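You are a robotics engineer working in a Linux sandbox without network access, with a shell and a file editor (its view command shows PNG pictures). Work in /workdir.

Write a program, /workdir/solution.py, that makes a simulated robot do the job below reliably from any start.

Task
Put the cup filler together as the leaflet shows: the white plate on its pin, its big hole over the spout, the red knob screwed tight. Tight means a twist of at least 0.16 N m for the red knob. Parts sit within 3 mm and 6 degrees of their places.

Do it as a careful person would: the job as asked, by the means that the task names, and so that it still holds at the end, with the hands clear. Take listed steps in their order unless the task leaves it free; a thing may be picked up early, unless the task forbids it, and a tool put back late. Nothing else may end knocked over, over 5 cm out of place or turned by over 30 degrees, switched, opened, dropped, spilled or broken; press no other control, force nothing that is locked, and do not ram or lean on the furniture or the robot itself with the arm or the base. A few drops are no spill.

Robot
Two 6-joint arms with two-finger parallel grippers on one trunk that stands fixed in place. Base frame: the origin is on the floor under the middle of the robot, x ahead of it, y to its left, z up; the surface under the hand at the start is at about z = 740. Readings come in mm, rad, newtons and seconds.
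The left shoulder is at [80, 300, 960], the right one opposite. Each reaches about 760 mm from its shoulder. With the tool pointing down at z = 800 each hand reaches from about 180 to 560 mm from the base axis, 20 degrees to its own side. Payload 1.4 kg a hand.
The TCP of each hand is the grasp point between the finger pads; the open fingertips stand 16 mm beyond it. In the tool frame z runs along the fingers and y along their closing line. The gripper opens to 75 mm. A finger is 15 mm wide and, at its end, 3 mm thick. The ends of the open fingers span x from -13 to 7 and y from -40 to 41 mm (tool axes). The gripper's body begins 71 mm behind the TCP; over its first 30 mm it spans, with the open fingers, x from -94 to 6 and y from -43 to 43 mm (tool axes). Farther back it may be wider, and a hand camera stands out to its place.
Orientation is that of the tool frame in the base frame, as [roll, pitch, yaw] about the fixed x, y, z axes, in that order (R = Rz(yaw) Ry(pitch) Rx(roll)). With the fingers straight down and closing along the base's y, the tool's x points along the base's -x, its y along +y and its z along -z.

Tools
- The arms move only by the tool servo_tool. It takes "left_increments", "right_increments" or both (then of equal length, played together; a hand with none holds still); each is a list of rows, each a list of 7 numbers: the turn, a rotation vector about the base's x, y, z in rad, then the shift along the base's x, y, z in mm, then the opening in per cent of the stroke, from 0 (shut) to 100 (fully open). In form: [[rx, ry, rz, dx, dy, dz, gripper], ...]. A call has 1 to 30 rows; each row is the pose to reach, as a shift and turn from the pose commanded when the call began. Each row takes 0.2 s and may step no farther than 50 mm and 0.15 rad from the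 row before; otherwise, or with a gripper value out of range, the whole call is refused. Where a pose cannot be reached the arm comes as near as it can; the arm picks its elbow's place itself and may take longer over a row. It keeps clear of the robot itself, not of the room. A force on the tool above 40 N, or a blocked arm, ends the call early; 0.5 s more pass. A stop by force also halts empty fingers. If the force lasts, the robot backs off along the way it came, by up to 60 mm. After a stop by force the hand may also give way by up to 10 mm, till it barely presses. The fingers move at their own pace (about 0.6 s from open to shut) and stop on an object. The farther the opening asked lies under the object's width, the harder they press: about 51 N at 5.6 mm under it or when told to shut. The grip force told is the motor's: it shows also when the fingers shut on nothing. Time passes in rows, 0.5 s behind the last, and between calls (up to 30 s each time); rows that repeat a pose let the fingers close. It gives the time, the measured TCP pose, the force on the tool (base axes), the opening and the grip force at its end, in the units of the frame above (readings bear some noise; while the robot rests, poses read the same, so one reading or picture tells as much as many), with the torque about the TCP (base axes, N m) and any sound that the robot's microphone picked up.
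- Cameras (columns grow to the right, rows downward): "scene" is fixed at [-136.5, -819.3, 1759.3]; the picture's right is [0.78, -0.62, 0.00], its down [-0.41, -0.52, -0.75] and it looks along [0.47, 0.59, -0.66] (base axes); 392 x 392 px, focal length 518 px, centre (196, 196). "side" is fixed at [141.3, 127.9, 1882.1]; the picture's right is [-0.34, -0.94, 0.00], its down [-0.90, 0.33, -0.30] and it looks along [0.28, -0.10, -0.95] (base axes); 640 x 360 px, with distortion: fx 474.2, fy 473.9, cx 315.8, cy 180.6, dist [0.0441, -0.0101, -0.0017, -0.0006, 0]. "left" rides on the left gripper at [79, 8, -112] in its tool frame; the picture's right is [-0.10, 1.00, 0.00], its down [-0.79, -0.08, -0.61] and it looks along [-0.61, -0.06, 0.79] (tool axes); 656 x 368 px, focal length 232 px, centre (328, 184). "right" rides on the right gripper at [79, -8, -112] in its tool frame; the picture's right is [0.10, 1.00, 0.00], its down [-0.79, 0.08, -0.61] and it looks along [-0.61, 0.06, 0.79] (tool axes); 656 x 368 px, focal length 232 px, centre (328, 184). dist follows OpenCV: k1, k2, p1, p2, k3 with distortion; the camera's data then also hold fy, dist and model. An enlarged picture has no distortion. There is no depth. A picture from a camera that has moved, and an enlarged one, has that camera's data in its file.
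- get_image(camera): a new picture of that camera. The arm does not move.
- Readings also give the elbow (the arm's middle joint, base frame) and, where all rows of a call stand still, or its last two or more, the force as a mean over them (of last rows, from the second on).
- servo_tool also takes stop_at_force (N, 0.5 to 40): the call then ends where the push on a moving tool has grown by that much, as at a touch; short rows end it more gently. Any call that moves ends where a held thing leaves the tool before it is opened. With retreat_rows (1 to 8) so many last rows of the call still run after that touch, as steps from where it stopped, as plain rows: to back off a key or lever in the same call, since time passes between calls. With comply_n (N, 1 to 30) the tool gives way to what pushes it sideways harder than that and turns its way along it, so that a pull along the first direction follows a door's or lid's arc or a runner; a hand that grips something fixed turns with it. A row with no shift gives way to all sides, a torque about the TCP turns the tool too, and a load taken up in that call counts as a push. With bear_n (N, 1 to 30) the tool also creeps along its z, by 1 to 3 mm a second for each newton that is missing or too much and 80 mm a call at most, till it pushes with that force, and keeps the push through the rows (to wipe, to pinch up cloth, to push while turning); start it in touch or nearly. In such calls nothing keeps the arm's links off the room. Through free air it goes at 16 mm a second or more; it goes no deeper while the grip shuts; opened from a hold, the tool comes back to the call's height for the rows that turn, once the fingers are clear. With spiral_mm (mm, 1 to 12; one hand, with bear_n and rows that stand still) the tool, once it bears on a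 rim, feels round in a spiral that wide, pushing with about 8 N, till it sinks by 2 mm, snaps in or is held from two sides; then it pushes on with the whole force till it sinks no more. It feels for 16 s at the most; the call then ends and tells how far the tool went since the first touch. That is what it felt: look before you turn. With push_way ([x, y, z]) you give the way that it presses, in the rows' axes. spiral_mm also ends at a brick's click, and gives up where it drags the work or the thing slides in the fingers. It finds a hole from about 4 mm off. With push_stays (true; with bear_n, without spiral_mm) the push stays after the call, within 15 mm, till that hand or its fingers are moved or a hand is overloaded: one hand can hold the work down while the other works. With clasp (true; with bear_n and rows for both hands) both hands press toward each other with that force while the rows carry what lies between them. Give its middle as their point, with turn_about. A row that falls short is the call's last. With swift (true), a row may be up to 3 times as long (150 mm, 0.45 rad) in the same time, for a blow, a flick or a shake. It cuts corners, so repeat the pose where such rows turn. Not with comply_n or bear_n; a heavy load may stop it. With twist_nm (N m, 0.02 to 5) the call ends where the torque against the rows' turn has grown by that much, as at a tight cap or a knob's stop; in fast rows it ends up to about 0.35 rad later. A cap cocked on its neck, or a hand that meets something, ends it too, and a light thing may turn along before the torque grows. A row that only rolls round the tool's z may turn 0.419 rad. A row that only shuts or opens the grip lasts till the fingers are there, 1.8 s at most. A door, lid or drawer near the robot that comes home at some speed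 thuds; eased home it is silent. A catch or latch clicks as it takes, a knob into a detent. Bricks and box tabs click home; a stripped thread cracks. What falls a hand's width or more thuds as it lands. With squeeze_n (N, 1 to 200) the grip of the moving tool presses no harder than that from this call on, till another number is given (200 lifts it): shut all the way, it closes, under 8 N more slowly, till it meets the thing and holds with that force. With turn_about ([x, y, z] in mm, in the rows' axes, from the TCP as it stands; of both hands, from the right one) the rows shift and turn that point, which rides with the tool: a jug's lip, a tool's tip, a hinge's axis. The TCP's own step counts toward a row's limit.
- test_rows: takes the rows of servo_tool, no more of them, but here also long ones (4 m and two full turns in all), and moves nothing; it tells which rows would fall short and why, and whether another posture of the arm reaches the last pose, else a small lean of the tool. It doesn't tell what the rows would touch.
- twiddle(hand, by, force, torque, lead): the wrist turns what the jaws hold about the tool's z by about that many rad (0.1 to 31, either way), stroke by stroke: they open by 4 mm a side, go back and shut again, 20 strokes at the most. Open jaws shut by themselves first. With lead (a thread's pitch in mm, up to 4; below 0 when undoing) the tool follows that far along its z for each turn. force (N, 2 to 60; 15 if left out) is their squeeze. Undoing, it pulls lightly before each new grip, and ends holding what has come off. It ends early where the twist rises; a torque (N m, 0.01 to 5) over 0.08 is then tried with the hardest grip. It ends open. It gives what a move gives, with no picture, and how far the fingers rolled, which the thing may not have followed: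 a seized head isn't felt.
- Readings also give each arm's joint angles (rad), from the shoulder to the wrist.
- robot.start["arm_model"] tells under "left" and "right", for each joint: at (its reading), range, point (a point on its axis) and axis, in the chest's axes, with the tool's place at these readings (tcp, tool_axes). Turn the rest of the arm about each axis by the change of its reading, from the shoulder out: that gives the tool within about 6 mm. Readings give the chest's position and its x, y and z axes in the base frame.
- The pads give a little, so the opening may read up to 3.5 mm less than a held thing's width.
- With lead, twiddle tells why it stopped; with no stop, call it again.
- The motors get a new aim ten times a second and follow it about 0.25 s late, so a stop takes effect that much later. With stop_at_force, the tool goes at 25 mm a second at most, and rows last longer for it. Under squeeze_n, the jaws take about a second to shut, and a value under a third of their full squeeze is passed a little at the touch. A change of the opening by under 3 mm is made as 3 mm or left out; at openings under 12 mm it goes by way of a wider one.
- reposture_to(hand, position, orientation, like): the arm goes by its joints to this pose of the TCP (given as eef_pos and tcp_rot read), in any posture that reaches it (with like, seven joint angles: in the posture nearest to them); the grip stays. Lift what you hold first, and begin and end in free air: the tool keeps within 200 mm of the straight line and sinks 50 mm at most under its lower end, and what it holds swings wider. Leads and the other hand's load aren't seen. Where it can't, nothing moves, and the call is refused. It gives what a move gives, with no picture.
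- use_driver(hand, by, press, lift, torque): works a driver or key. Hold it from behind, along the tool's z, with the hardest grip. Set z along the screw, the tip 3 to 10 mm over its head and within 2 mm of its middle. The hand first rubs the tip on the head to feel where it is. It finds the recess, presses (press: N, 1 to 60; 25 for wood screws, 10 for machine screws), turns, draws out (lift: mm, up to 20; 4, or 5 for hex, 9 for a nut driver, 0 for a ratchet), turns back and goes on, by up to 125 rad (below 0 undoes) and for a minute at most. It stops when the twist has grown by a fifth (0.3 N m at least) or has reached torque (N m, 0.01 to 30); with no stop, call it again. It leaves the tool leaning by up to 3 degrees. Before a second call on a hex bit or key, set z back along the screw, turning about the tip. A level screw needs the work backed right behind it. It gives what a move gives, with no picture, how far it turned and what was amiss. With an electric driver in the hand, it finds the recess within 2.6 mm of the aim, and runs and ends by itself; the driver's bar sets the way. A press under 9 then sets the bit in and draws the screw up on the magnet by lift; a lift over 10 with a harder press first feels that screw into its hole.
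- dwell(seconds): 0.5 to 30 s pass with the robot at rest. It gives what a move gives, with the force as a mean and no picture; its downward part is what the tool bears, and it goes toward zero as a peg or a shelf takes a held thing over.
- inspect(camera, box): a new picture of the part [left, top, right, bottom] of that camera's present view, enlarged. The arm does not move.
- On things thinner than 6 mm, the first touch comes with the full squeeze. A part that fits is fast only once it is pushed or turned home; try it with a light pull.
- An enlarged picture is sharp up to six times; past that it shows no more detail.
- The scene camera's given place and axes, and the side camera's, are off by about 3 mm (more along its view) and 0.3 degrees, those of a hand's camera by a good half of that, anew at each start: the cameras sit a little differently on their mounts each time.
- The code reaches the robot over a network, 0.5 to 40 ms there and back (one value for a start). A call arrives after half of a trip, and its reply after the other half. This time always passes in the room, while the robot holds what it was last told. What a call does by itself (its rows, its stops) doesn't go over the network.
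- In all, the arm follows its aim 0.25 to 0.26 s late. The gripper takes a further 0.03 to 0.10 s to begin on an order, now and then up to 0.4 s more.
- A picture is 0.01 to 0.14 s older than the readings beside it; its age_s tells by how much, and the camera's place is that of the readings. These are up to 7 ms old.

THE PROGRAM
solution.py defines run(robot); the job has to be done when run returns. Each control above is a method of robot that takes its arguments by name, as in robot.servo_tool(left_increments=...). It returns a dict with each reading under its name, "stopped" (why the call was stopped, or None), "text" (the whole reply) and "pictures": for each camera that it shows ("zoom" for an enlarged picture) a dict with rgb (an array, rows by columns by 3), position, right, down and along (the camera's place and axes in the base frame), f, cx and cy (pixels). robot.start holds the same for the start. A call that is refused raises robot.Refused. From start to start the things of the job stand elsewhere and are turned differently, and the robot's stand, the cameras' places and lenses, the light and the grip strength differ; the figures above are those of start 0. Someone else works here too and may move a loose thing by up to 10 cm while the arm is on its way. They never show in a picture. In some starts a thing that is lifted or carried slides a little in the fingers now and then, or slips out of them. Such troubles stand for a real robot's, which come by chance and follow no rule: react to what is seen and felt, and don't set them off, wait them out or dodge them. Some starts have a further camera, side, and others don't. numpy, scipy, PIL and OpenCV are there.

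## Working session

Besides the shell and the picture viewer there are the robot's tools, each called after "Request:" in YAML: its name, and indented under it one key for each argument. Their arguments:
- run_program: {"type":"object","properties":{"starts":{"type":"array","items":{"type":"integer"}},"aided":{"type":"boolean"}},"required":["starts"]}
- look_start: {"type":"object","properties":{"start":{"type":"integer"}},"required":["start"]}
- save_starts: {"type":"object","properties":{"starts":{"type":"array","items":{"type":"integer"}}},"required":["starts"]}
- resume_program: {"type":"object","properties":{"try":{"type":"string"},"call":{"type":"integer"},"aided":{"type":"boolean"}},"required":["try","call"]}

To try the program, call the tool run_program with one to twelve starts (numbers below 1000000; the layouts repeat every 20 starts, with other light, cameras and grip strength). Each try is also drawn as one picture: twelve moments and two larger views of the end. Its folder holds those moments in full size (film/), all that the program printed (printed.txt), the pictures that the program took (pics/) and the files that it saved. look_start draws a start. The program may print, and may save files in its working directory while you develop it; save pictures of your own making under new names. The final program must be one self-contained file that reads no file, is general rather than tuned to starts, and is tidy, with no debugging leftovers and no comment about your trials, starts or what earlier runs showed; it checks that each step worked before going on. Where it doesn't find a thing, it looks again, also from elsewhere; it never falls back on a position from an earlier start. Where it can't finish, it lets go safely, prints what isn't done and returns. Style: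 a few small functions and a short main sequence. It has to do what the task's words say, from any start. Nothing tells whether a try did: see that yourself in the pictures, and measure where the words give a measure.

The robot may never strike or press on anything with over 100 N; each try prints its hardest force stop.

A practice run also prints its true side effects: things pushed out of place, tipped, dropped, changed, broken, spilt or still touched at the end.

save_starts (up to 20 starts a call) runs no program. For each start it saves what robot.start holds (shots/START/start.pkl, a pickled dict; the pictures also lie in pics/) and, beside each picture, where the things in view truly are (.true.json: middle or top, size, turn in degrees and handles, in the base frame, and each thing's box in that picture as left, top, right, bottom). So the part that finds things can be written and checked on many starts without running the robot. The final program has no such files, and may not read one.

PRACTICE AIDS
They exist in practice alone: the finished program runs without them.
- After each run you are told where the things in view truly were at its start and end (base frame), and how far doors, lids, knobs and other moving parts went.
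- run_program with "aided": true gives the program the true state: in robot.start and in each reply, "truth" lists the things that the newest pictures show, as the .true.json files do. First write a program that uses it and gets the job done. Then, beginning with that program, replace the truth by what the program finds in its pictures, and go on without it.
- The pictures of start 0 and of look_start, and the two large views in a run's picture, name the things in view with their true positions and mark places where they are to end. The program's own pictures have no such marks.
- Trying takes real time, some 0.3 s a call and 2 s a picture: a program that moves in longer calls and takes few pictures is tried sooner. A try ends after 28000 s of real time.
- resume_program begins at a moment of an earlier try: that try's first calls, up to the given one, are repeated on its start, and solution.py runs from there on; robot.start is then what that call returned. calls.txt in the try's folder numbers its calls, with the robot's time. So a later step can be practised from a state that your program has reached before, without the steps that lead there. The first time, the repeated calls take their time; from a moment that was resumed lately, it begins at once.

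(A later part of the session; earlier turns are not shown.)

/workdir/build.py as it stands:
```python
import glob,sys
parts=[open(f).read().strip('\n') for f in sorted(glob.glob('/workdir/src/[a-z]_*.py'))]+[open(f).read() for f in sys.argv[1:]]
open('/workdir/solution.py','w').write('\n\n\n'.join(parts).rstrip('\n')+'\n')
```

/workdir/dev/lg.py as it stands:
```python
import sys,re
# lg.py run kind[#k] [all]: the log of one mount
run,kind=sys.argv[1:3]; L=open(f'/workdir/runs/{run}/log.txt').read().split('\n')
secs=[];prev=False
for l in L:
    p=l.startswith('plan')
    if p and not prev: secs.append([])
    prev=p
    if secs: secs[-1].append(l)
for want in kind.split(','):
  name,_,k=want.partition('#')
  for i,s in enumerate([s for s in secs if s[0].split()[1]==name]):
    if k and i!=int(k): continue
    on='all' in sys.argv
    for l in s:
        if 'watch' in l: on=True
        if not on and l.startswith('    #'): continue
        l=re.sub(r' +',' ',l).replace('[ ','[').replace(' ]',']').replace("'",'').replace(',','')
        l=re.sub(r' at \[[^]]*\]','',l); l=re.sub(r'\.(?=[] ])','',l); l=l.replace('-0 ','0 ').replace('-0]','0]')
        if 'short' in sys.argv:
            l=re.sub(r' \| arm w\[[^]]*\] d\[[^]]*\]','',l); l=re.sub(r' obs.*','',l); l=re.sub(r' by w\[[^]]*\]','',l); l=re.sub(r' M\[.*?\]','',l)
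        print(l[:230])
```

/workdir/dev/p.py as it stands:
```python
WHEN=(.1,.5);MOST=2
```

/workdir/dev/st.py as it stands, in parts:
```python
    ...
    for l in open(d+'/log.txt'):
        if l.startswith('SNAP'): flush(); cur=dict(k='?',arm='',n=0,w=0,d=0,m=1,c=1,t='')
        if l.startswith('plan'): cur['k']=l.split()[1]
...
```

Request:
resume_program:
  try: "025_start128"
  call: 194

```text
start 128: the program ran to its end; ended at 700 s after 166 calls; force stops 0; side effects: none; picture: runs/026_start128/film.png
truly, at the start (base frame, mm): orange spout middle [375.0, 242.0, 768.0], turned -106.0 degrees; white slide plate middle [683.0, 285.0, 751.0], turned -91.0 degrees; cup wheel middle [561.0, -200.0, 751.0], turned -95.0 degrees; blue dosing cup middle [334.0, -77.0, 758.0], turned -123.0 degrees; blue dosing cup middle [343.0, -167.0, 758.0], turned -111.0 degrees; blue dosing cup middle [414.0, -309.0, 758.0], turned -76.0 degrees; blue dosing cup middle [556.0, -347.0, 758.0], turned -85.0 degrees; black bridge middle [562.0, 427.0, 752.0], turned 5.0 degrees; steel hopper middle [662.0, -378.0, 786.0], turned -88.0 degrees; red knob middle [570.0, 257.0, 750.0], turned -81.0 degrees; blue clamp frame middle [555.0, -540.0, 758.0], turned -90.0 degrees; thumb nut middle [455.0, -580.0, 746.0], turned -90.0 degrees; frame rest middle [555.0, -540.0, 748.0], turned -90.0 degrees
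truly, at the end (base frame, mm): orange spout middle [482.0, 40.0, 814.0], turned -115.0 degrees; white slide plate middle [530.0, 39.0, 856.0], turned -90.0 degrees; cup wheel middle [561.0, -200.0, 751.0], turned -95.0 degrees; blue dosing cup middle [334.0, -77.0, 758.0], turned -123.0 degrees; blue dosing cup middle [343.0, -167.0, 758.0], turned -111.0 degrees; blue dosing cup middle [414.0, -309.0, 758.0], turned -76.0 degrees; blue dosing cup middle [556.0, -347.0, 758.0], turned -85.0 degrees; black bridge middle [562.0, 427.0, 752.0], turned 5.0 degrees; steel hopper middle [662.0, -378.0, 786.0], turned -88.0 degrees; red knob middle [570.0, 257.0, 750.0], turned -81.0 degrees; thumb nut middle [455.0, -580.0, 746.0], turned -90.0 degrees; blue clamp frame middle [555.0, -540.0, 758.0], turned -90.0 degrees; frame rest middle [555.0, -540.0, 748.0], turned -90.0 degrees
4 no plate is found within reach
54 no plate is found within reach
```

```bash
cd /workdir && cp -r src dev/src_v3 && printf 'WHEN=(.3,.7);MOST=3;SALT=5\n' > dev/p.py; python3 build.py dev/hooks.py dev/p.py dev/drop.py; sed -i "s/if l.startswith('SNAP'): flush()/if l.startswith('SNAP s'): continue\n        if l.startswith('plan') and 'BENCH' in l: cur['t']+=' [bench]'\n        if 'TILT' in l and cur: cur['t']+=' '+' '.join(re.findall('TILT\\\\d+',l))\n        if l.startswith('SNAP'): flush()/" dev/st.py; python3 dev/st.py 025_start120 | cut -c1-200
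```

```text
start120 sp0 !40 in the fingers! TILT88|sp8 [bench] [bench]|pl0 !309 in the fingers!|pl11|wh13|cu5 [mate] [mate] [mate] [mate] [mate] [mate] [mate] [mate] [mate] [mate] [mate] [mate] [mate] [mate] [ma/workdir/dev/st.py:11: SyntaxWarning: invalid escape sequence '\d'
  if 'TILT' in l and cur: cur['t']+=' '+' '.join(re.findall('TILT\d+',l))
```

Request:
run_program:
  starts: [117,118,119,121,123,124,125,127]

```text
start 117: the program ran to its end; ended at 1349 s after 560 calls; force stops 0; side effects: none; picture: runs/027_start117/film.png
truly, at the start (base frame, mm): orange spout middle [350.0, 130.0, 768.0], turned -82.0 degrees; white slide plate middle [576.0, 242.0, 751.0], turned -94.0 degrees; cup wheel middle [626.0, -174.0, 751.0], turned -95.0 degrees; blue dosing cup middle [348.0, -83.0, 758.0], turned -115.0 degrees; blue dosing cup middle [358.0, -202.0, 758.0], turned -82.0 degrees; blue dosing cup middle [431.0, -268.0, 758.0], turned -96.0 degrees; blue dosing cup middle [562.0, -333.0, 758.0], turned -84.0 degrees; black bridge middle [425.0, 427.0, 752.0], turned -7.0 degrees; steel hopper middle [693.0, -354.0, 786.0], turned -65.0 degrees; red knob middle [399.0, 225.0, 750.0], turned -62.0 degrees; blue clamp frame middle [555.0, -540.0, 758.0], turned -90.0 degrees; thumb nut middle [455.0, -580.0, 746.0], turned -90.0 degrees; frame rest middle [555.0, -540.0, 748.0], turned -90.0 degrees
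truly, at the end (base frame, mm): orange spout middle [482.0, 40.0, 814.0], turned -82.0 degrees; white slide plate middle [530.0, 41.0, 856.0], turned -90.0 degrees; cup wheel middle [622.0, -291.0, 755.0], turned 128.0 degrees; blue dosing cup middle [348.0, -83.0, 758.0], turned -115.0 degrees; blue dosing cup middle [358.0, -202.0, 758.0], turned -82.0 degrees; blue dosing cup middle [431.0, -268.0, 758.0], turned -96.0 degrees; blue dosing cup middle [556.0, -346.0, 759.0], turned -84.0 degrees; black bridge middle [425.0, 427.0, 752.0], turned -7.0 degrees; steel hopper middle [696.0, -362.0, 786.0], turned -53.0 degrees; red knob middle [399.0, 225.0, 750.0], turned -62.0 degrees; thumb nut middle [455.0, -580.0, 746.0], turned -90.0 degrees; blue clamp frame middle [555.0, -540.0, 758.0], turned -90.0 degrees; frame rest middle [555.0, -540.0, 748.0], turned -90.0 degrees
120 the plate is not in the fingers
262 the wheel is not in the fingers
315 no wheel is found within reach
353 the wheel is not in the fingers
393 the wheel is not in the fingers
433 the wheel is not in the fingers
473 the wheel is not in the fingers
516 the wheel is not in the fingers
556 the wheel is not in the fingers
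Stopped: the wheel is not in the fingers. Not mounted: wheel, cup, cup, cup, cup, knob, bridge, hopper.

start 118: the program ran to its end; ended at 1879 s after 951 calls; force stops 0; side effects: none; picture: runs/027_start118/film.png
truly, at the start (base frame, mm): orange spout middle [407.0, 214.0, 768.0], turned -66.0 degrees; white slide plate middle [563.0, 289.0, 751.0], turned -91.0 degrees; cup wheel middle [569.0, -178.0, 751.0], turned -100.0 degrees; blue dosing cup middle [382.0, -72.0, 758.0], turned -116.0 degrees; blue dosing cup middle [406.0, -181.0, 758.0], turned -103.0 degrees; blue dosing cup middle [418.0, -281.0, 758.0], turned -64.0 degrees; blue dosing cup middle [523.0, -315.0, 758.0], turned -118.0 degrees; black bridge middle [434.0, 424.0, 752.0], turned -4.0 degrees; steel hopper middle [703.0, -370.0, 786.0], turned -86.0 degrees; red knob middle [438.0, 300.0, 750.0], turned -112.0 degrees; blue clamp frame middle [555.0, -540.0, 758.0], turned -90.0 degrees; thumb nut middle [455.0, -580.0, 746.0], turned -90.0 degrees; frame rest middle [555.0, -540.0, 748.0], turned -90.0 degrees
truly, at the end (base frame, mm): orange spout middle [481.0, 40.0, 814.0], turned -68.0 degrees; white slide plate middle [530.0, 41.0, 856.0], turned -90.0 degrees; cup wheel middle [530.0, 40.0, 878.0], turned -90.0 degrees; blue dosing cup middle [529.0, 88.0, 870.0], turned -117.0 degrees; blue dosing cup middle [578.0, 41.0, 870.0], turned -104.0 degrees; blue dosing cup middle [530.0, -9.0, 870.0], turned -66.0 degrees; blue dosing cup middle [482.0, 40.0, 870.0], turned -122.0 degrees; black bridge middle [578.0, 40.0, 891.0], turned -90.0 degrees; steel hopper middle [542.0, -123.0, 778.0], turned -96.0 degrees; red knob middle [530.0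, 40.0, 899.0], turned -120.0 degrees; thumb nut middle [455.0, -580.0, 746.0], turned -90.0 degrees; blue clamp frame middle [555.0, -540.0, 758.0], turned -90.0 degrees; frame rest middle [555.0, -540.0, 748.0], turned -90.0 degrees
695 the hopper is not in the fingers
733 no hopper is found within reach
769 no hopper is found within reach
805 no hopper is found within reach
841 no hopper is found within reach
877 no hopper is found within reach
913 no hopper is found within reach
949 no hopper is found within reach
Stopped: no hopper is found within reach. Not mounted: hopper.

start 119: the program ran to its end; ended at 1207 s after 830 calls; force stops 0; side effects: none; picture: runs/027_start119/film.png
truly, at the start (base frame, mm): orange spout middle [355.0, 108.0, 768.0], turned -80.0 degrees; white slide plate middle [582.0, 286.0, 751.0], turned -97.0 degrees; cup wheel middle [668.0, -191.0, 751.0], turned -81.0 degrees; blue dosing cup middle [515.0, -128.0, 758.0], turned -84.0 degrees; blue dosing cup middle [393.0, -170.0, 758.0], turned -79.0 degrees; blue dosing cup middle [418.0, -304.0, 758.0], turned -124.0 degrees; blue dosing cup middle [518.0, -278.0, 758.0], turned -121.0 degrees; black bridge middle [502.0, 434.0, 752.0], turned -8.0 degrees; steel hopper middle [673.0, -355.0, 786.0], turned -68.0 degrees; red knob middle [383.0, 286.0, 750.0], turned -117.0 degrees; blue clamp frame middle [555.0, -540.0, 758.0], turned -90.0 degrees; thumb nut middle [455.0, -580.0, 746.0], turned -90.0 degrees; frame rest middle [555.0, -540.0, 748.0], turned -90.0 degrees; cup filler leaflet middle [803.0, 126.0, 873.0], turned -93.0 degrees
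truly, at the end (base frame, mm): orange spout middle [482.0, 40.0, 814.0], turned -82.0 degrees; white slide plate middle [531.0, 40.0, 856.0], turned -90.0 degrees; cup wheel middle [530.0, 40.0, 878.0], turned -89.0 degrees; blue dosing cup middle [531.0, -8.0, 870.0], turned -86.0 degrees; blue dosing cup middle [578.0, 40.0, 870.0], turned -77.0 degrees; blue dosing cup middle [529.0, 87.0, 870.0], turned -127.0 degrees; blue dosing cup middle [483.0, 40.0, 870.0], turned -127.0 degrees; black bridge middle [578.0, 40.0, 891.0], turned -90.0 degrees; steel hopper middle [578.0, 40.0, 936.0], turned -65.0 degrees; red knob middle [530.0, 40.0, 899.0], turned -119.0 degrees; thumb nut middle [455.0, -580.0, 746.0], turned -90.0 degrees; blue clamp frame middle [555.0, -540.0, 758.0], turned -90.0 degrees; frame rest middle [555.0, -540.0, 748.0], turned -90.0 degrees
297 the cup is no longer where it was
652 the bridge is not in the fingers
745 the hopper is not in the fingers

start 121: the program ran to its end; ended at 1771 s after 990 calls; force stops 0; side effects: none; picture: runs/027_start121/film.png
truly, at the start (base frame, mm): orange spout middle [415.0, 204.0, 768.0], turned -60.0 degrees; white slide plate middle [592.0, 246.0, 751.0], turned -102.0 degrees; cup wheel middle [611.0, -173.0, 751.0], turned -79.0 degrees; blue dosing cup middle [397.0, -33.0, 758.0], turned -79.0 degrees; blue dosing cup middle [370.0, -204.0, 758.0], turned -110.0 degrees; blue dosing cup middle [477.0, -214.0, 758.0], turned -80.0 degrees; blue dosing cup middle [552.0, -330.0, 758.0], turned -75.0 degrees; black bridge middle [459.0, 454.0, 752.0], turned 24.0 degrees; steel hopper middle [702.0, -365.0, 786.0], turned -88.0 degrees; red knob middle [326.0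, 279.0, 750.0], turned -107.0 degrees; blue clamp frame middle [555.0, -540.0, 758.0], turned -90.0 degrees; thumb nut middle [455.0, -580.0, 746.0], turned -90.0 degrees; frame rest middle [555.0, -540.0, 748.0], turned -90.0 degrees
truly, at the end (base frame, mm): orange spout middle [482.0, 41.0, 814.0], turned -61.0 degrees; white slide plate middle [530.0, 40.0, 856.0], turned -90.0 degrees; cup wheel middle [530.0, 40.0, 878.0], turned -91.0 degrees; blue dosing cup middle [578.0, 39.0, 870.0], turned -83.0 degrees; blue dosing cup middle [530.0, -7.0, 870.0], turned -106.0 degrees; blue dosing cup middle [530.0, 89.0, 870.0], turned -83.0 degrees; blue dosing cup middle [483.0, 40.0, 870.0], turned -79.0 degrees; black bridge middle [459.0, 454.0, 752.0], turned 24.0 degrees; steel hopper middle [702.0, -365.0, 786.0], turned -88.0 degrees; red knob middle [530.0, 41.0, 899.0], turned 124.0 degrees; thumb nut middle [455.0, -580.0, 746.0], turned -90.0 degrees; blue clamp frame middle [555.0, -540.0, 758.0], turned -90.0 degrees; frame rest middle [555.0, -540.0, 748.0], turned -90.0 degrees
411 the knob is not in the fingers
680 the knob does not get tight
733 no knob is found within reach
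784 no knob is found within reach
835 no knob is found within reach
886 no knob is found within reach
937 no knob is found within reach
988 no knob is found within reach
Stopped: no knob is found within reach. Not mounted: knob, bridge, hopper.

start 123: the program ran to its end; ended at 1271 s after 880 calls; force stops 0; side effects: none; picture: runs/027_start123/film.png
truly, at the start (base frame, mm): orange spout middle [366.0, 201.0, 768.0], turned -75.0 degrees; white slide plate middle [573.0, 275.0, 751.0], turned -85.0 degrees; cup wheel middle [600.0, -207.0, 751.0], turned -91.0 degrees; blue dosing cup middle [381.0, -107.0, 758.0], turned -88.0 degrees; blue dosing cup middle [459.0, -109.0, 758.0], turned -79.0 degrees; blue dosing cup middle [477.0, -219.0, 758.0], turned -78.0 degrees; blue dosing cup middle [467.0, -300.0, 758.0], turned -120.0 degrees; black bridge middle [538.0, 427.0, 752.0], turned 3.0 degrees; steel hopper middle [656.0, -370.0, 786.0], turned -92.0 degrees; red knob middle [415.0, 327.0, 750.0], turned -84.0 degrees; blue clamp frame middle [555.0, -540.0, 758.0], turned -90.0 degrees; thumb nut middle [455.0, -580.0, 746.0], turned -90.0 degrees; frame rest middle [555.0, -540.0, 748.0], turned -90.0 degrees
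truly, at the end (base frame, mm): orange spout middle [482.0, 41.0, 814.0], turned -80.0 degrees; white slide plate middle [530.0, 39.0, 856.0], turned -90.0 degrees; cup wheel middle [530.0, 40.0, 878.0], turned -90.0 degrees; blue dosing cup middle [530.0, -8.0, 870.0], turned -86.0 degrees; blue dosing cup middle [578.0, 40.0, 870.0], turned -79.0 degrees; blue dosing cup middle [531.0, 88.0, 870.0], turned -75.0 degrees; blue dosing cup middle [483.0, 40.0, 870.0], turned -116.0 degrees; black bridge middle [577.0, 40.0, 891.0], turned -90.0 degrees; steel hopper middle [577.0, 41.0, 936.0], turned -100.0 degrees; red knob middle [530.0, 40.0, 899.0], turned -112.0 degrees; thumb nut middle [455.0, -580.0, 746.0], turned -90.0 degrees; blue clamp frame middle [555.0, -540.0, 758.0], turned -90.0 degrees; frame rest middle [555.0, -540.0, 748.0], turned -90.0 degrees
43 the spout is not in the fingers
154 the plate is not in the fingers
252 the wheel is not in the fingers
558 the knob is no longer where it was

start 124: the program ran to its end; ended at 1298 s after 477 calls; force stops 0; side effects: none; picture: runs/027_start124/film.png
truly, at the start (base frame, mm): orange spout middle [383.0, 107.0, 768.0], turned -84.0 degrees; white slide plate middle [571.0, 284.0, 751.0], turned -86.0 degrees; cup wheel middle [603.0, -168.0, 751.0], turned -99.0 degrees; blue dosing cup middle [441.0, -105.0, 758.0], turned -80.0 degrees; blue dosing cup middle [339.0, -134.0, 758.0], turned -80.0 degrees; blue dosing cup middle [347.0, -212.0, 758.0], turned -75.0 degrees; blue dosing cup middle [500.0, -372.0, 758.0], turned -63.0 degrees; black bridge middle [511.0, 462.0, 752.0], turned 3.0 degrees; steel hopper middle [674.0, -350.0, 786.0], turned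 -53.0 degrees; red knob middle [367.0, 267.0, 750.0], turned -104.0 degrees; blue clamp frame middle [555.0, -540.0, 758.0], turned -90.0 degrees; thumb nut middle [455.0, -580.0, 746.0], turned -90.0 degrees; frame rest middle [555.0, -540.0, 748.0], turned -90.0 degrees; cup filler leaflet middle [790.0, 154.0, 873.0], turned -95.0 degrees
truly, at the end (base frame, mm): orange spout middle [482.0, 39.0, 814.0], turned -82.0 degrees; white slide plate middle [531.0, 40.0, 856.0], turned -90.0 degrees; cup wheel middle [594.0, -266.0, 751.0], turned 81.0 degrees; blue dosing cup middle [441.0, -105.0, 758.0], turned -80.0 degrees; blue dosing cup middle [339.0, -134.0, 758.0], turned -80.0 degrees; blue dosing cup middle [347.0, -212.0, 758.0], turned -75.0 degrees; blue dosing cup middle [500.0, -372.0, 758.0], turned -63.0 degrees; black bridge middle [511.0, 462.0, 752.0], turned 3.0 degrees; steel hopper middle [674.0, -350.0, 786.0], turned -53.0 degrees; red knob middle [367.0, 267.0, 750.0], turned -104.0 degrees; thumb nut middle [455.0, -580.0, 746.0], turned -90.0 degrees; blue clamp frame middle [555.0, -540.0, 758.0], turned -90.0 degrees; frame rest middle [555.0, -540.0, 748.0], turned -90.0 degrees
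179 the wheel is not in the fingers
232 no wheel is found within reach
270 the wheel is not in the fingers
310 the wheel is not in the fingers
350 the wheel is not in the fingers
393 the wheel is not in the fingers
433 the wheel is not in the fingers
473 the wheel is not in the fingers
Stopped: the wheel is not in the fingers. Not mounted: wheel, cup, cup, cup, cup, knob, bridge, hopper.

start 125: the program ran to its end; ended at 1644 s after 1268 calls; force stops 8, the hardest at 56 N; side effects: none; picture: runs/027_start125/film.png
truly, at the start (base frame, mm): orange spout middle [363.0, 127.0, 768.0], turned -66.0 degrees; white slide plate middle [586.0, 264.0, 751.0], turned -92.0 degrees; cup wheel middle [584.0, -185.0, 751.0], turned -85.0 degrees; blue dosing cup middle [457.0, -140.0, 758.0], turned -75.0 degrees; blue dosing cup middle [317.0, -140.0, 758.0], turned -99.0 degrees; blue dosing cup middle [379.0, -267.0, 758.0], turned -105.0 degrees; blue dosing cup middle [489.0, -348.0, 758.0], turned -74.0 degrees; black bridge middle [480.0, 433.0, 752.0], turned 15.0 degrees; steel hopper middle [650.0, -364.0, 786.0], turned -74.0 degrees; red knob middle [467.0, 221.0, 750.0], turned -127.0 degrees; blue clamp frame middle [555.0, -540.0, 758.0], turned -90.0 degrees; thumb nut middle [455.0, -580.0, 746.0], turned -90.0 degrees; frame rest middle [555.0, -540.0, 748.0], turned -90.0 degrees; cup filler leaflet middle [814.0, 141.0, 873.0], turned -100.0 degrees
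truly, at the end (base frame, mm): orange spout middle [483.0, 40.0, 814.0], turned -68.0 degrees; white slide plate middle [530.0, 40.0, 856.0], turned -89.0 degrees; cup wheel middle [530.0, 40.0, 878.0], turned -89.0 degrees; blue dosing cup middle [579.0, 41.0, 870.0], turned -91.0 degrees; blue dosing cup middle [271.0, -203.0, 762.0], turned -71.0 degrees; blue dosing cup middle [339.0, -293.0, 762.0], turned -61.0 degrees; blue dosing cup middle [622.0, -95.0, 762.0], turned -30.0 degrees; black bridge middle [480.0, 433.0, 752.0], turned 15.0 degrees; steel hopper middle [650.0, -364.0, 786.0], turned -74.0 degrees; red knob middle [467.0, 221.0, 750.0], turned -127.0 degrees; thumb nut middle [455.0, -580.0, 746.0], turned -90.0 degrees; blue clamp frame middle [555.0, -540.0, 758.0], turned -90.0 degrees; frame rest middle [555.0, -540.0, 748.0], turned -90.0 degrees
161 the wheel is not in the fingers
254 the cup is not in the fingers
348 the cup has not stayed on its seat
486 the cup is not seen in the fingers
690 the cup does not go into its guide
891 the cup does not go into its guide
1090 the cup does not go into its guide
1218 the cup is not seen in the fingers
1266 the right hand does not get to the cup
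Stopped: the right hand does not get to the cup. Not mounted: cup, cup, cup, cup, knob, bridge, hopper.

start 127: the program ran to its end; ended at 1546 s after 989 calls; force stops 0; side effects: none; picture: runs/027_start127/film.png
truly, at the start (base frame, mm): orange spout middle [312.0, 179.0, 768.0], turned -58.0 degrees; white slide plate middle [584.0, 271.0, 751.0], turned -78.0 degrees; cup wheel middle [585.0, -189.0, 751.0], turned -109.0 degrees; blue dosing cup middle [362.0, -51.0, 758.0], turned -66.0 degrees; blue dosing cup middle [407.0, -206.0, 758.0], turned -117.0 degrees; blue dosing cup middle [396.0, -294.0, 758.0], turned -84.0 degrees; blue dosing cup middle [556.0, -372.0, 758.0], turned -113.0 degrees; black bridge middle [543.0, 432.0, 752.0], turned -8.0 degrees; steel hopper middle [686.0, -373.0, 786.0], turned -87.0 degrees; red knob middle [337.0, 277.0, 750.0], turned -94.0 degrees; blue clamp frame middle [555.0, -540.0, 758.0], turned -90.0 degrees; thumb nut middle [455.0, -580.0, 746.0], turned -90.0 degrees; frame rest middle [555.0, -540.0, 748.0], turned -90.0 degrees
truly, at the end (base frame, mm): orange spout middle [482.0, 39.0, 814.0], turned -37.0 degrees; white slide plate middle [530.0, 40.0, 856.0], turned -90.0 degrees; cup wheel middle [530.0, 40.0, 878.0], turned -89.0 degrees; blue dosing cup middle [578.0, 42.0, 870.0], turned -67.0 degrees; blue dosing cup middle [531.0, -8.0, 870.0], turned -118.0 degrees; blue dosing cup middle [483.0, 39.0, 870.0], turned -87.0 degrees; blue dosing cup middle [530.0, 88.0, 870.0], turned -114.0 degrees; black bridge middle [579.0, 40.0, 891.0], turned -90.0 degrees; steel hopper middle [578.0, 41.0, 936.0], turned 1.0 degrees; red knob middle [530.0, 40.0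, 899.0], turned -46.0 degrees; thumb nut middle [455.0, -580.0, 746.0], turned -90.0 degrees; blue clamp frame middle [555.0, -540.0, 758.0], turned -90.0 degrees; frame rest middle [555.0, -540.0, 748.0], turned -90.0 degrees
484 the knob is not in the fingers
702 the bridge is not in the fingers
805 the hopper is not in the fingers
834 no hopper is found within reach
861 no hopper is found within reach
888 no hopper is found within reach
```

```bash
cd /workdir && sed -i "s/re.findall('TILT/re.findall(r'TILT/" dev/st.py; python3 dev/st.py 027 | cut -c1-700; for s in 117 124 118 121 125 127; do echo == $s; grep -h "DROP\|^plan.*\(BENCH\|tilt [1-9]\)\|TILT" runs/027_start$s/log.txt | cut -c1-400 | sed "s/^survey.*\(('[a-z]*', [^)]*TILT[0-9]*')\).*/survey \1/" | uniq | head -14| cut -c1-170; done
```

```text
start117 sp12|pl0 !120 in the fingers!|pl15|wh0 !262 in the fingers!|?0 !315 found within reach!|wh0 !353 in the fingers!|wh0 !393 in the fingers!|wh0 !433 in the fingers!|wh0 !473 in the fingers!|wh0 !516 in the fingers!|wh0 !556 in the fingers!
start118 sp6|pl12|wh14|cu7|cu5|cu5|cu4|kn13|br6|ho0 !695 in the fingers! TILT66|?0 !733 found within reach! TILT66|?0 !769 found within reach! TILT66|?0 !805 found within reach! TILT66|?0 !841 found within reach! TILT66|?0 !877 found within reach! TILT65|?0 !913 found within reach! TILT66|?0 !949 found within reach!
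start119 sp4|pl13|wh7|cu12|cu0 !297 where it was!|cu7|cu4|cu7|kn9|br0 !652 in the fingers!|br6|ho0 !745 in the fingers!|ho7
start121 sp5|pl9|wh11|cu4|cu6|cu6|cu4|kn0 !411 in the fingers!|kn11 !680 not get tight!|?0 !733 found within reach!|?0 !784 found within reach!|?0 !835 found within reach!|?0 !886 found within reach!|?0 !937 found within reach!|?0 !988 found within reach!
start123 sp0 !43 in the fingers!|sp8|pl0 !154 in the fingers!|pl7|wh0 !252 in the fingers!|wh9|cu6|cu4|cu6|cu6|kn0 !558 where it was!|kn11|br6|ho9
start124 sp8|pl11|wh0 !179 in the fingers!|?0 !232 found within reach!|wh0 !270 in the fingers!|wh0 !310 in the fingers!|wh0 !350 in the fingers!|wh0 !393 in the fingers!|wh0 !433 in the fingers!|wh0 !473 in the fingers!
start125 sp8|pl8|wh0 !161 in the fingers!|wh6~0°6|cu0 !254 in the fingers! TILT169|cu8~6°4 !348 on its seat! TILT169|cu18~5°3 [stop #442] [stop #482] !486 in the fingers! [stop #487] TILT79 TILT169|cu31~5°3 m0.46 [stop #581] [stop #621] [stop #656] !690 into its guide! [stop #691] TILT79 TILT169|cu31~7°5 [stop #782] [stop #817] [stop #852] [stop #887] !891 into its guide! [stop #893] TILT80 TILT169|cu31~9°5 [stop #976] [stop #1016] [stop #1051] [stop #1086] !1090 into its guide! [stop #1091] TILT80 TILT169|cu16~5°3 [stop #1174] [stop #1214] !1218 in the fingers! [stop #1221] TILT80 TILT80 TILT170|cu0 [bench] !1266 to the cup!
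start127 sp6|pl9|wh10|cu15~5°4|cu4|cu7|cu6|kn0 !484 in the fingers!|kn11|br0 !702 in the fingers!|br8|ho0 !805 in the fingers! TILT66|?0 !834 found within reach! TILT66|?0 !861 found within reach! TILT66|?0 !888 found within reach! TILT66|ho4 [bench]
== 117
DROP plate 120 [546.2 179.6 933. ]
DROP wheel 262 [552.2 -17.  934.3]
plan wheel seat [ 610.  -270.   758.5] tilt 15 cost 56 right w 30 take h9 l27 place h60 l40 [516.8  59.8 867. ] tilt 0 4.7s 1 tests
plan wheel seat [ 609.4 -269.6  758.9] tilt 15 cost 61 right w 30 take h-21 l33 place h30 l40 [516.8  59.8 867. ] tilt 0 4.4s 1 tests
plan wheel seat [ 609.7 -269.6  758.7] tilt 15 cost 68 right w 30 take h31 l40 place h-7 l55 [516.8  59.8 867. ] tilt 0 4.4s 1 tests
plan wheel seat [ 609.8 -270.   758.4] tilt 15 cost 85 right w 30 take h-44 l54 place h8 l55 [516.8  59.8 867. ] tilt 0 3.8s 1 tests
plan wheel seat [ 609.7 -269.8  758.7] tilt 15 cost 116 right w 30 take h9 l27 place h60 l40 [516.8  59.8 867. ] tilt 0 3.8s 1 tests
plan wheel seat [ 609.8 -270.6  758.6] tilt 15 cost 121 right w 30 take h-21 l33 place h30 l40 [516.8  59.8 867. ] tilt 0 3.8s 1 tests
== 124
DROP wheel 179 [559.3 -68.7 935.2]
plan wheel seat [ 577.3 -275.9  754.8] tilt 1 cost 28 right w 30 take h11 l40 place h20 l40 [524.5  33.5 867. ] tilt 0 4.4s 1 tests
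plan wheel seat [ 577.4 -275.8  754.8] tilt 1 cost 32 right w 30 take h41 l40 place h50 l40 [524.5  33.5 867. ] tilt 0 3.8s 1 tests
plan wheel seat [ 577.4 -275.8  754.8] tilt 1 cost 42 right w 30 take h-19 l50 place h-10 l50 [524.5  33.5 867. ] tilt 0 4.3s 1 tests
plan wheel seat [ 577.6 -275.9  754.6] tilt 1 cost 75 right w 30 take h-64 l41 place h35 l40 [524.5  33.5 867. ] tilt 0 3.7s 1 tests
plan wheel seat [ 577.4 -275.8  754.8] tilt 1 cost 88 right w 30 take h11 l40 place h20 l40 [524.5  33.5 867. ] tilt 0 3.4s 1 tests
plan wheel seat [ 577.4 -275.7  754.6] tilt 1 cost 92 right w 30 take h41 l40 place h50 l40 [524.5  33.5 867. ] tilt 0 3.6s 1 tests
== 118
DROP hopper 695 [ 627.4 -123.6  865.7]
survey ('hopper', 582.0, -130.0, 0.71, 'TILT66')
survey ('hopper', 582.0, -129.0, 0.71, 'TILT66')
survey ('hopper', 582.0, -129.0, 0.7, 'TILT66')
survey ('hopper', 581.0, -130.0, 0.7, 'TILT66')
survey ('hopper', 581.0, -130.0, 0.71, 'TILT66')
survey ('hopper', 581.0, -129.0, 0.71, 'TILT65')
survey ('hopper', 582.0, -129.0, 0.72, 'TILT66')
== 121
DROP knob 411 [466.1 124.9 914. ]
== 125
DROP wheel 161 [ 547.7 -104.6  934.7]
DROP cup 254 [ 524.8 -146.   804.6]
survey ('cup', 614.0, -124.0, 0.74, 'TILT169')
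survey ('cup', 614.0, -124.0, 0.73, 'TILT169')
survey ('cup', 614.0, -124.0, 0.76, 'TILT169')
plan cup seat [ 296.7 -151.5  740. ] tilt 0 cost 81 right w 45.4 take h65 l50 place h5 l49 [570.9  17.7 851.6] tilt 1 20.1s 7 tests
survey ('cup', 614.0, -124.0, 0.75, 'TILT169')
plan cup seat [ 293.5 -162.7  740. ] tilt 0 cost 87 right w 45.4 take h71 l45 place h19 l44 [570.7  16.4 851.2] tilt 1 19.1s 4 tests
survey ('cup', 615.0, -124.0, 0.76, 'TILT169')
plan cup seat [ 289.8 -171.6  739.4] tilt 1 cost 112 right w 45.4 take h73 l46 place h36 l45 [570.8  18.4 851.7] tilt 1 16.8s 1 tests
survey ('cup', 614.0, -123.0, 0.74, 'TILT169')
plan cup seat [ 274.9 -187.3  738.9] tilt 1 cost 99 right w 45.4 take h81 l46 place h29 l44 [570.7  18.3 851.5] tilt 1 16.3s 1 tests
survey ('cup', 614.0, -124.0, 0.74, 'TILT170')
plan cup BENCH [ 327.8 -295.5  757.8] tilt 80 cost 174 right w 45.4 take h28 l50 place h-0 l-30 [ 340. -300.  740.] tilt 0 88.5s 12 tests
== 127
DROP knob 484 [479.6 112.5 916. ]
DROP bridge 702 [576.2 227.8 865.2]
DROP hopper 805 [ 630.9 -127.   889.6]
survey ('hopper', 643.0, -177.0, 0.8, 'TILT66')
survey ('hopper', 642.0, -176.0, 0.81, 'TILT66')
survey ('hopper', 642.0, -177.0, 0.79, 'TILT66')
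survey ('hopper', 642.0, -177.0, 0.8, 'TILT66')
plan hopper BENCH [ 642.5 -176.8  757.9] tilt 66 cost 418 right w 52.4 take h-53 l31 place h0 l-10 [ 275.6 -280.   810.5] tilt 105 41.9s 7 tests
plan hopper seat [ 278. -280.  759.] tilt 66 cost 45 right w 6.5 take h-0 l-11 place h-1 l55 [589.9  30.1 890.9] tilt 0 8.3s 1 tests
```

View /workdir/runs/027_start125/film.png

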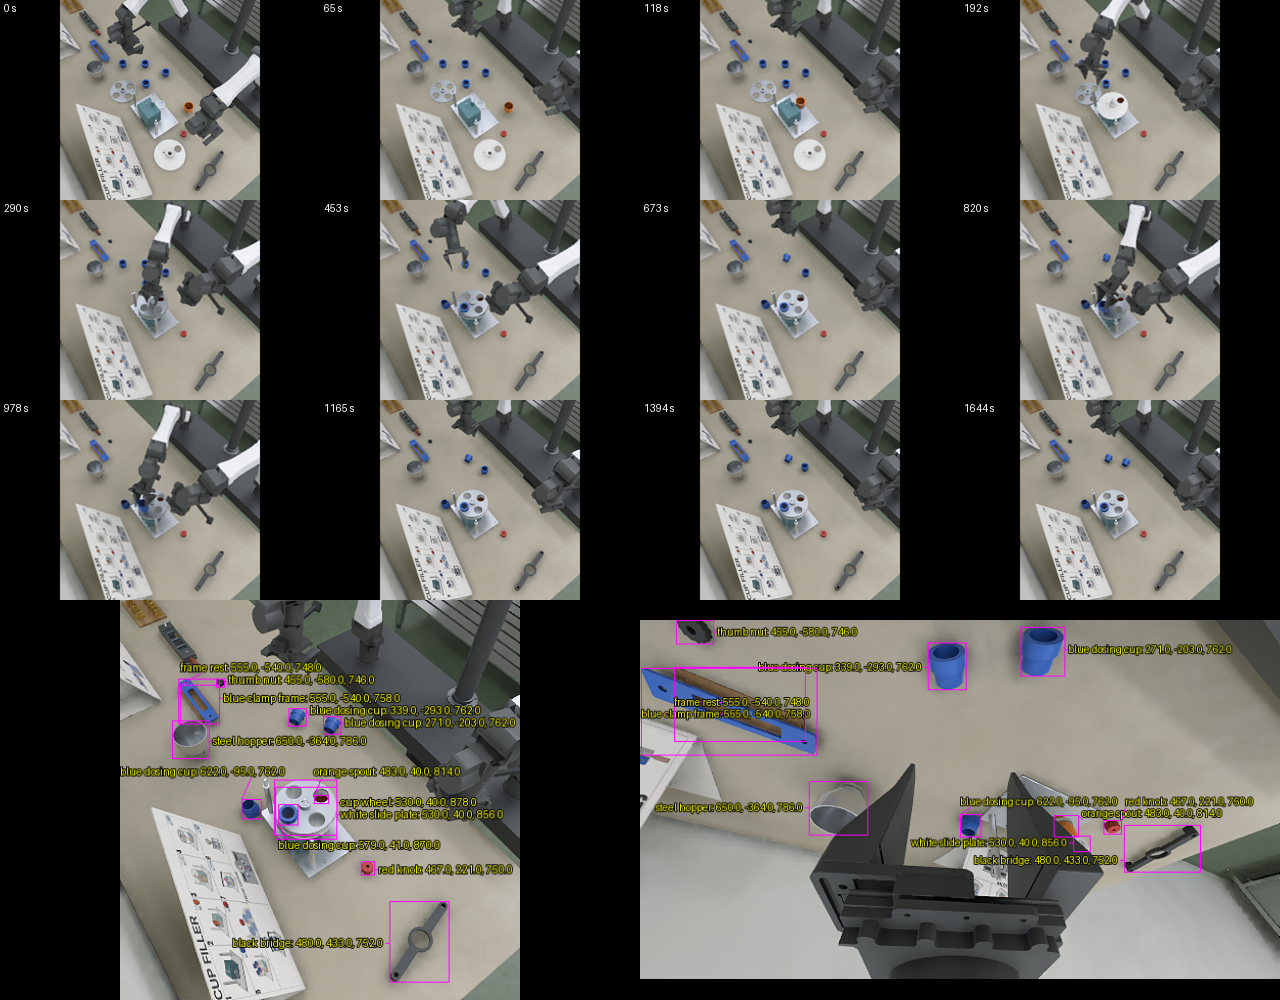

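```bash
cd /workdir && grep -B22 "TROUBLE cup 348" runs/027_start125/log.txt | sed 's/  */ /g; s/ M\[[^]]*\]//' | cut -c1-220 | tail -20; python3 dev/lg.py 027_start121 knob#1 short | grep -v "n3 \|n5 d" | awk 'NR<22 || /watch|stopped/' | cut -c1-170 | head -50
```

```text
 #303 r n4 by w[ 0.2 -0.1 -0.3] d[ -0.1 -0. -12.2] at [564. 14. 914.] lag [-0.2 -0.2 -0.6] F[1.3, 0.6, 1.6] gap 44.5 el 1.03 
 watch v045 m0.71/303 cams ['0.79', '0.65'] OFF w[-0.3 0.4 -0. ] d[-0.4 -0.5 24.8] | arm w[0. 0. 0.] d[ 0.1 -0.1 0.3] slip w[-0. -0. 0.] d[-0.1 -0. 0. ] obs 0.1 0.8s
 #308 r n6 by w[ 0.4 -0.3 -0.1] d[ 0.2 0.3 -9.8] at [565. 13. 902.] lag [ 0.4 -0.6 -2.8] F[4.1, 2.3, -0.3] gap 44.5 el 1.08 
 watch v046 m0.75/198 cams ['0.79', '0.68'] OFF w[-0.2 0.1 0. ] d[-0.4 0.1 11.3] | arm w[-0.1 0. 0. ] d[-0.7 0.9 -0.9] slip w[-0. 0.1 -0. ] d[-0.1 -0. -0. ] obs 0.3 0.8s
 #313 r n6 by w[ 0.2 -0.1 0.3] d[ 0.1 0.1 -11.2] at [564. 15. 892.] lag [-0.2 0.6 2.3] F[0.8, 1.1, 1.0] gap 44.5 el 1.11 
 watch v047 m0.54/137 cams ['0.75', '0.68'] OFF w[-1.2 3.8 -0. ] d[-1.3 -2.6 1.5] | arm w[ 0. 0. -0.1] d[ 0.5 -0.2 1. ] slip w[-1.3 3.9 0. ] d[-1.4 -2.9 -1.9] obs 0.1 1.1s
 #318 r n3 by w[ 1.4 -3.8 0.3] d[-1.9 1.4 -1. ] at [563. 15. 891.] lag [ 0.2 -0.7 -0.2] F[1.2, 1.5, 2.1] gap 44.5 el 1.25 
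 watch v048 m0.56/137 cams ['0.76', '0.69'] OFF w[-0.5 1.6 0. ] d[-1.4 -2.7 0.2] | arm w[-0.1 -0.1 -0.1] d[ 0.3 -0.8 -0.3] slip w[-0.4 1.7 0. ] d[-1.8 -0.2 0.6] obs 0.2 1.2s
 #323 r n3 by w[ 0.6 -1.6 0. ] d[-0. 1.4 0.1] at [563. 14. 890.] lag [-0.5 -1.6 -0.1] F[0.5, 0.8, 3.1] gap 44.5 el 1.29 
 watch v049 m0.58/141 cams ['0.75', '0.69'] OFF w[-0.8 -0. 0. ] d[-1.1 -2.1 0.7] | arm w[-0. -0. -0.] d[-0.3 0.5 0.5] slip w[-0.4 -0.1 0. ] d[-0. 0.6 -0. ] obs 0.1 1.2s
 #328 r n3 by w[0.8 0.1 0.2] d[ 1. 0.3 -0.4] at [564. 14. 891.] lag [ 0.3 -1.5 0.4] F[-5.1, -2.8, 2.7] gap 44.5 el 1.29 
 watch v050 m0.73/135 cams ['0.76', '0.70'] OFF w[ 1.3 -5.2 0. ] d[1.7 0.4 2.2] | arm w[-0.1 -0. 0.2] d[-1.3 1.8 0.1] slip w[ 1.9 -5.2 -0.1] d[2.8 2.3 1.5] obs 0.1 1.2s
 #333 r n4 by w[-1.6 5.2 0.1] d[ 2. -1.2 -2.3] at [565. 16. 890.] lag [0.2 2.5 0.4] F[-4.7, -3.0, -0.1] gap 44.5 el 1.13 
 watch v051 m0.76/136 cams ['0.77', '0.68'] OFF w[ 0.7 -0.3 -0. ] d[0.7 0.5 0.3] | arm w[0.1 0.1 0.2] d[ 0.1 0.3 -0.1] slip w[ 0. -0.1 0. ] d[ 0.1 0.1 -0. ] obs 0.2 0.9s
 #338 r n3 by w[0. 0. 0.] d[0. 0. 0.] at [566. 18. 890.] lag [ 0.8 1.4 -0.2] F[0.9, 0.3, 0.0] gap 55.5 el 1.14 
 #339 r n6 by w[-0. -0. 0.] d[-0.2 -0.5 45. ] at [566. 19. 935.] lag [0.2 0.4 0.2] F[-1.7, -0.6, -1.3] gap 55.5 el 1.01 
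 confirm v052 False m0.88/406 cams ['0.66', '0.79']
 #344 r n17 by w[-7.1 1.2 60.9] d[ -63.4 -143.6 59.6] at [ 500. -122. 997.] lag [ 0.5 -0.4 0.9] F[-2.1, -0.6, 0.2] gap 55.5 el 1.26 
 confirm v053 False m0.86/440 cams ['0.67', '0.74']
TROUBLE cup 348 the cup has not stayed on its seat
plan knob seat [344.3 148.5 740] tilt 0 cost 74 left w 30 take h17 l45 place h14 l45 [520.2 59.1 888.9] tilt 0 4.1s 1 tests
 relook v077 True 0.77/216 part w[0 0 -5.4] d[-0.6 -2.1 0] arm w[-0.2 -0.1 0] d[0 0 1.1]
 relook v078 True 0.76/210 part w[0 0 0.2] d[0.1 0.3 0] arm w[-0.1 0.1 0] d[0 0 0.5]
 relook v079 True 0.69/176 part w[0 0 1.7] d[-1.6 -0.7 0] arm w[0.1 0 0] d[0 0 0]
 watch v080 m0.78/157 cams [0.82 0.86] OFF w[-0.1 -0.2 -8.2] d[0.2 -1.3 29.8] slip w[-0.3 -0.3 -0.8] d[0.5 -0.2 -0.1]
 #459 l n4 d[-0.3 1.1 -12.8] lag [1 -0.1 -0.7] F[1.0 -0.1 0.5] gap 30.8 el 1.16 
 watch v081 m0.69/155 cams [0.81 0.87] OFF w[-0.1 0.1 -8.3] d[0.5 -0.4 16.8] slip w[0.1 0.1 -0.5] d[-0.4 -0.1 0.1]
 #464 l n6 d[-0.5 0.3 -9.8] lag [-1.1 -1.3 -0.5] F[0.1 0.7 1.4] gap 30.8 el 1.18 
 watch v082 m0.69/149 cams [0.81 0.87] OFF w[0 0.2 -8] d[0 0.3 6.4] slip w[0 0 -0.4] d[0 0 0]
 #469 l n18 d[4.3 2.5 -3.1] lag [1.1 1.3 0.2] F[-2.5 1.7 -0.7] gap 30.8 el 1.12 {twist_nm: 0.28} 
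 watch v083 m0.76/255 cams [0.84 0.82] OFF w[0.4 0.1 -7.5] d[-0.2 0.5 6.5] slip w[0.1 -0.1 -0.4] d[1.5 1.2 0.7]
 #475 l n17 d[-5.8 -4.6 3.9] lag [0.2 -1 0] F[-2.1 2.0 0.2] gap 41.9 el 1.19 
 #477 l n18 d[3.8 5.8 -3.2] lag [1.4 -0.3 0.6] F[-2.5 -0.1 -1.3] gap 31.1 el 1.13 {twist_nm: 0.28} 
 #479 l n17 d[-4.5 -5.2 2.1] lag [-0.9 0 -1] F[-0.9 1.1 -0.5] gap 42.1 el 1.20 
 #481 l n18 d[6 5.6 -3.1] lag [0.2 -0.3 0.9] F[-2.9 1.1 0.3] gap 31.1 el 1.12 {twist_nm: 0.28} 
 #483 l n17 d[-5.3 -6.3 5.9] lag [0.2 -0.3 2.4] F[-3.0 2.5 -0.3] gap 42.1 el 1.20 
 #485 l n18 d[4.8 5.1 -3.2] lag [0.3 -0.6 -0.1] F[-2.8 0.3 -0.5] gap 31.1 el 1.12 {twist_nm: 0.28} 
 #487 l n17 d[-4.6 -4.5 2.6] lag [-0.2 -1.1 2] F[-3.0 2.6 -0.6] gap 42.1 el 1.18 
 #489 l n18 d[3.8 6.3 -3.4] lag [1.8 -0.3 0.5] F[-5.2 1.3 0.1] gap 31.1 el 1.14 {twist_nm: 0.28} 
 #491 l n17 d[-4.6 -5.1 2.1] lag [-0.9 1.9 0.6] F[-2.1 2.3 0.5] gap 42.1 el 1.19 
 #493 l n18 d[5.8 4.8 -3] lag [0.2 -0.4 2.1] F[-3.2 -0.1 0.1] gap 31.1 el 1.12 {twist_nm: 0.28} 
 watch v084 m0.79/288 cams [0.85 0.84] OFF w[-0.1 0.4 -4.9] d[0.1 0 -0.1] slip w[-0.2 0.4 2.6] d[-0.1 0.2 -4.9]
 watch v085 m0.74/262 cams [0.83 0.82] OFF w[-0.2 -0.7 -6.1] d[0.1 0.6 0.9] slip w[-0.2 -0.7 -1] d[0.3 0.6 1.1]
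 watch v086 m0.76/253 cams [0.85 0.82] OFF w[0.1 -0.4 -3.2] d[-0.1 0.6 1.6] slip w[0.1 -0.4 2.8] d[-0.1 0.8 1.6]
 watch v087 m0.72/264 cams [0.84 0.82] OFF w[-0.7 -0.6 -3.6] d[0.2 0.4 1.3] slip w[-0.6 -0.6 -0.2] d[0.1 0.6 1.3]
 watch v088 m0.76/260 cams [0.84 0.82] OFF w[-0.1 -0.7 -2.8] d[-0.1 0.6 0.4] slip w[-0.2 -0.7 0.8] d[0 0.5 0.5]
 watch v089 m0.75/248 cams [0.85 0.82] OFF w[-0.3 -1 0.2] d[-0.1 0.5 2.1] slip w[-0.3 -1 2.7] d[-0.1 0.5 1.8]
 watch v090 m0.74/235 cams [0.83 0.82] OFF w[-0.1 0 4.7] d[-0.2 0.5 0.9] slip w[-0.2 0 4.8] d[-0.2 0.9 1]
```

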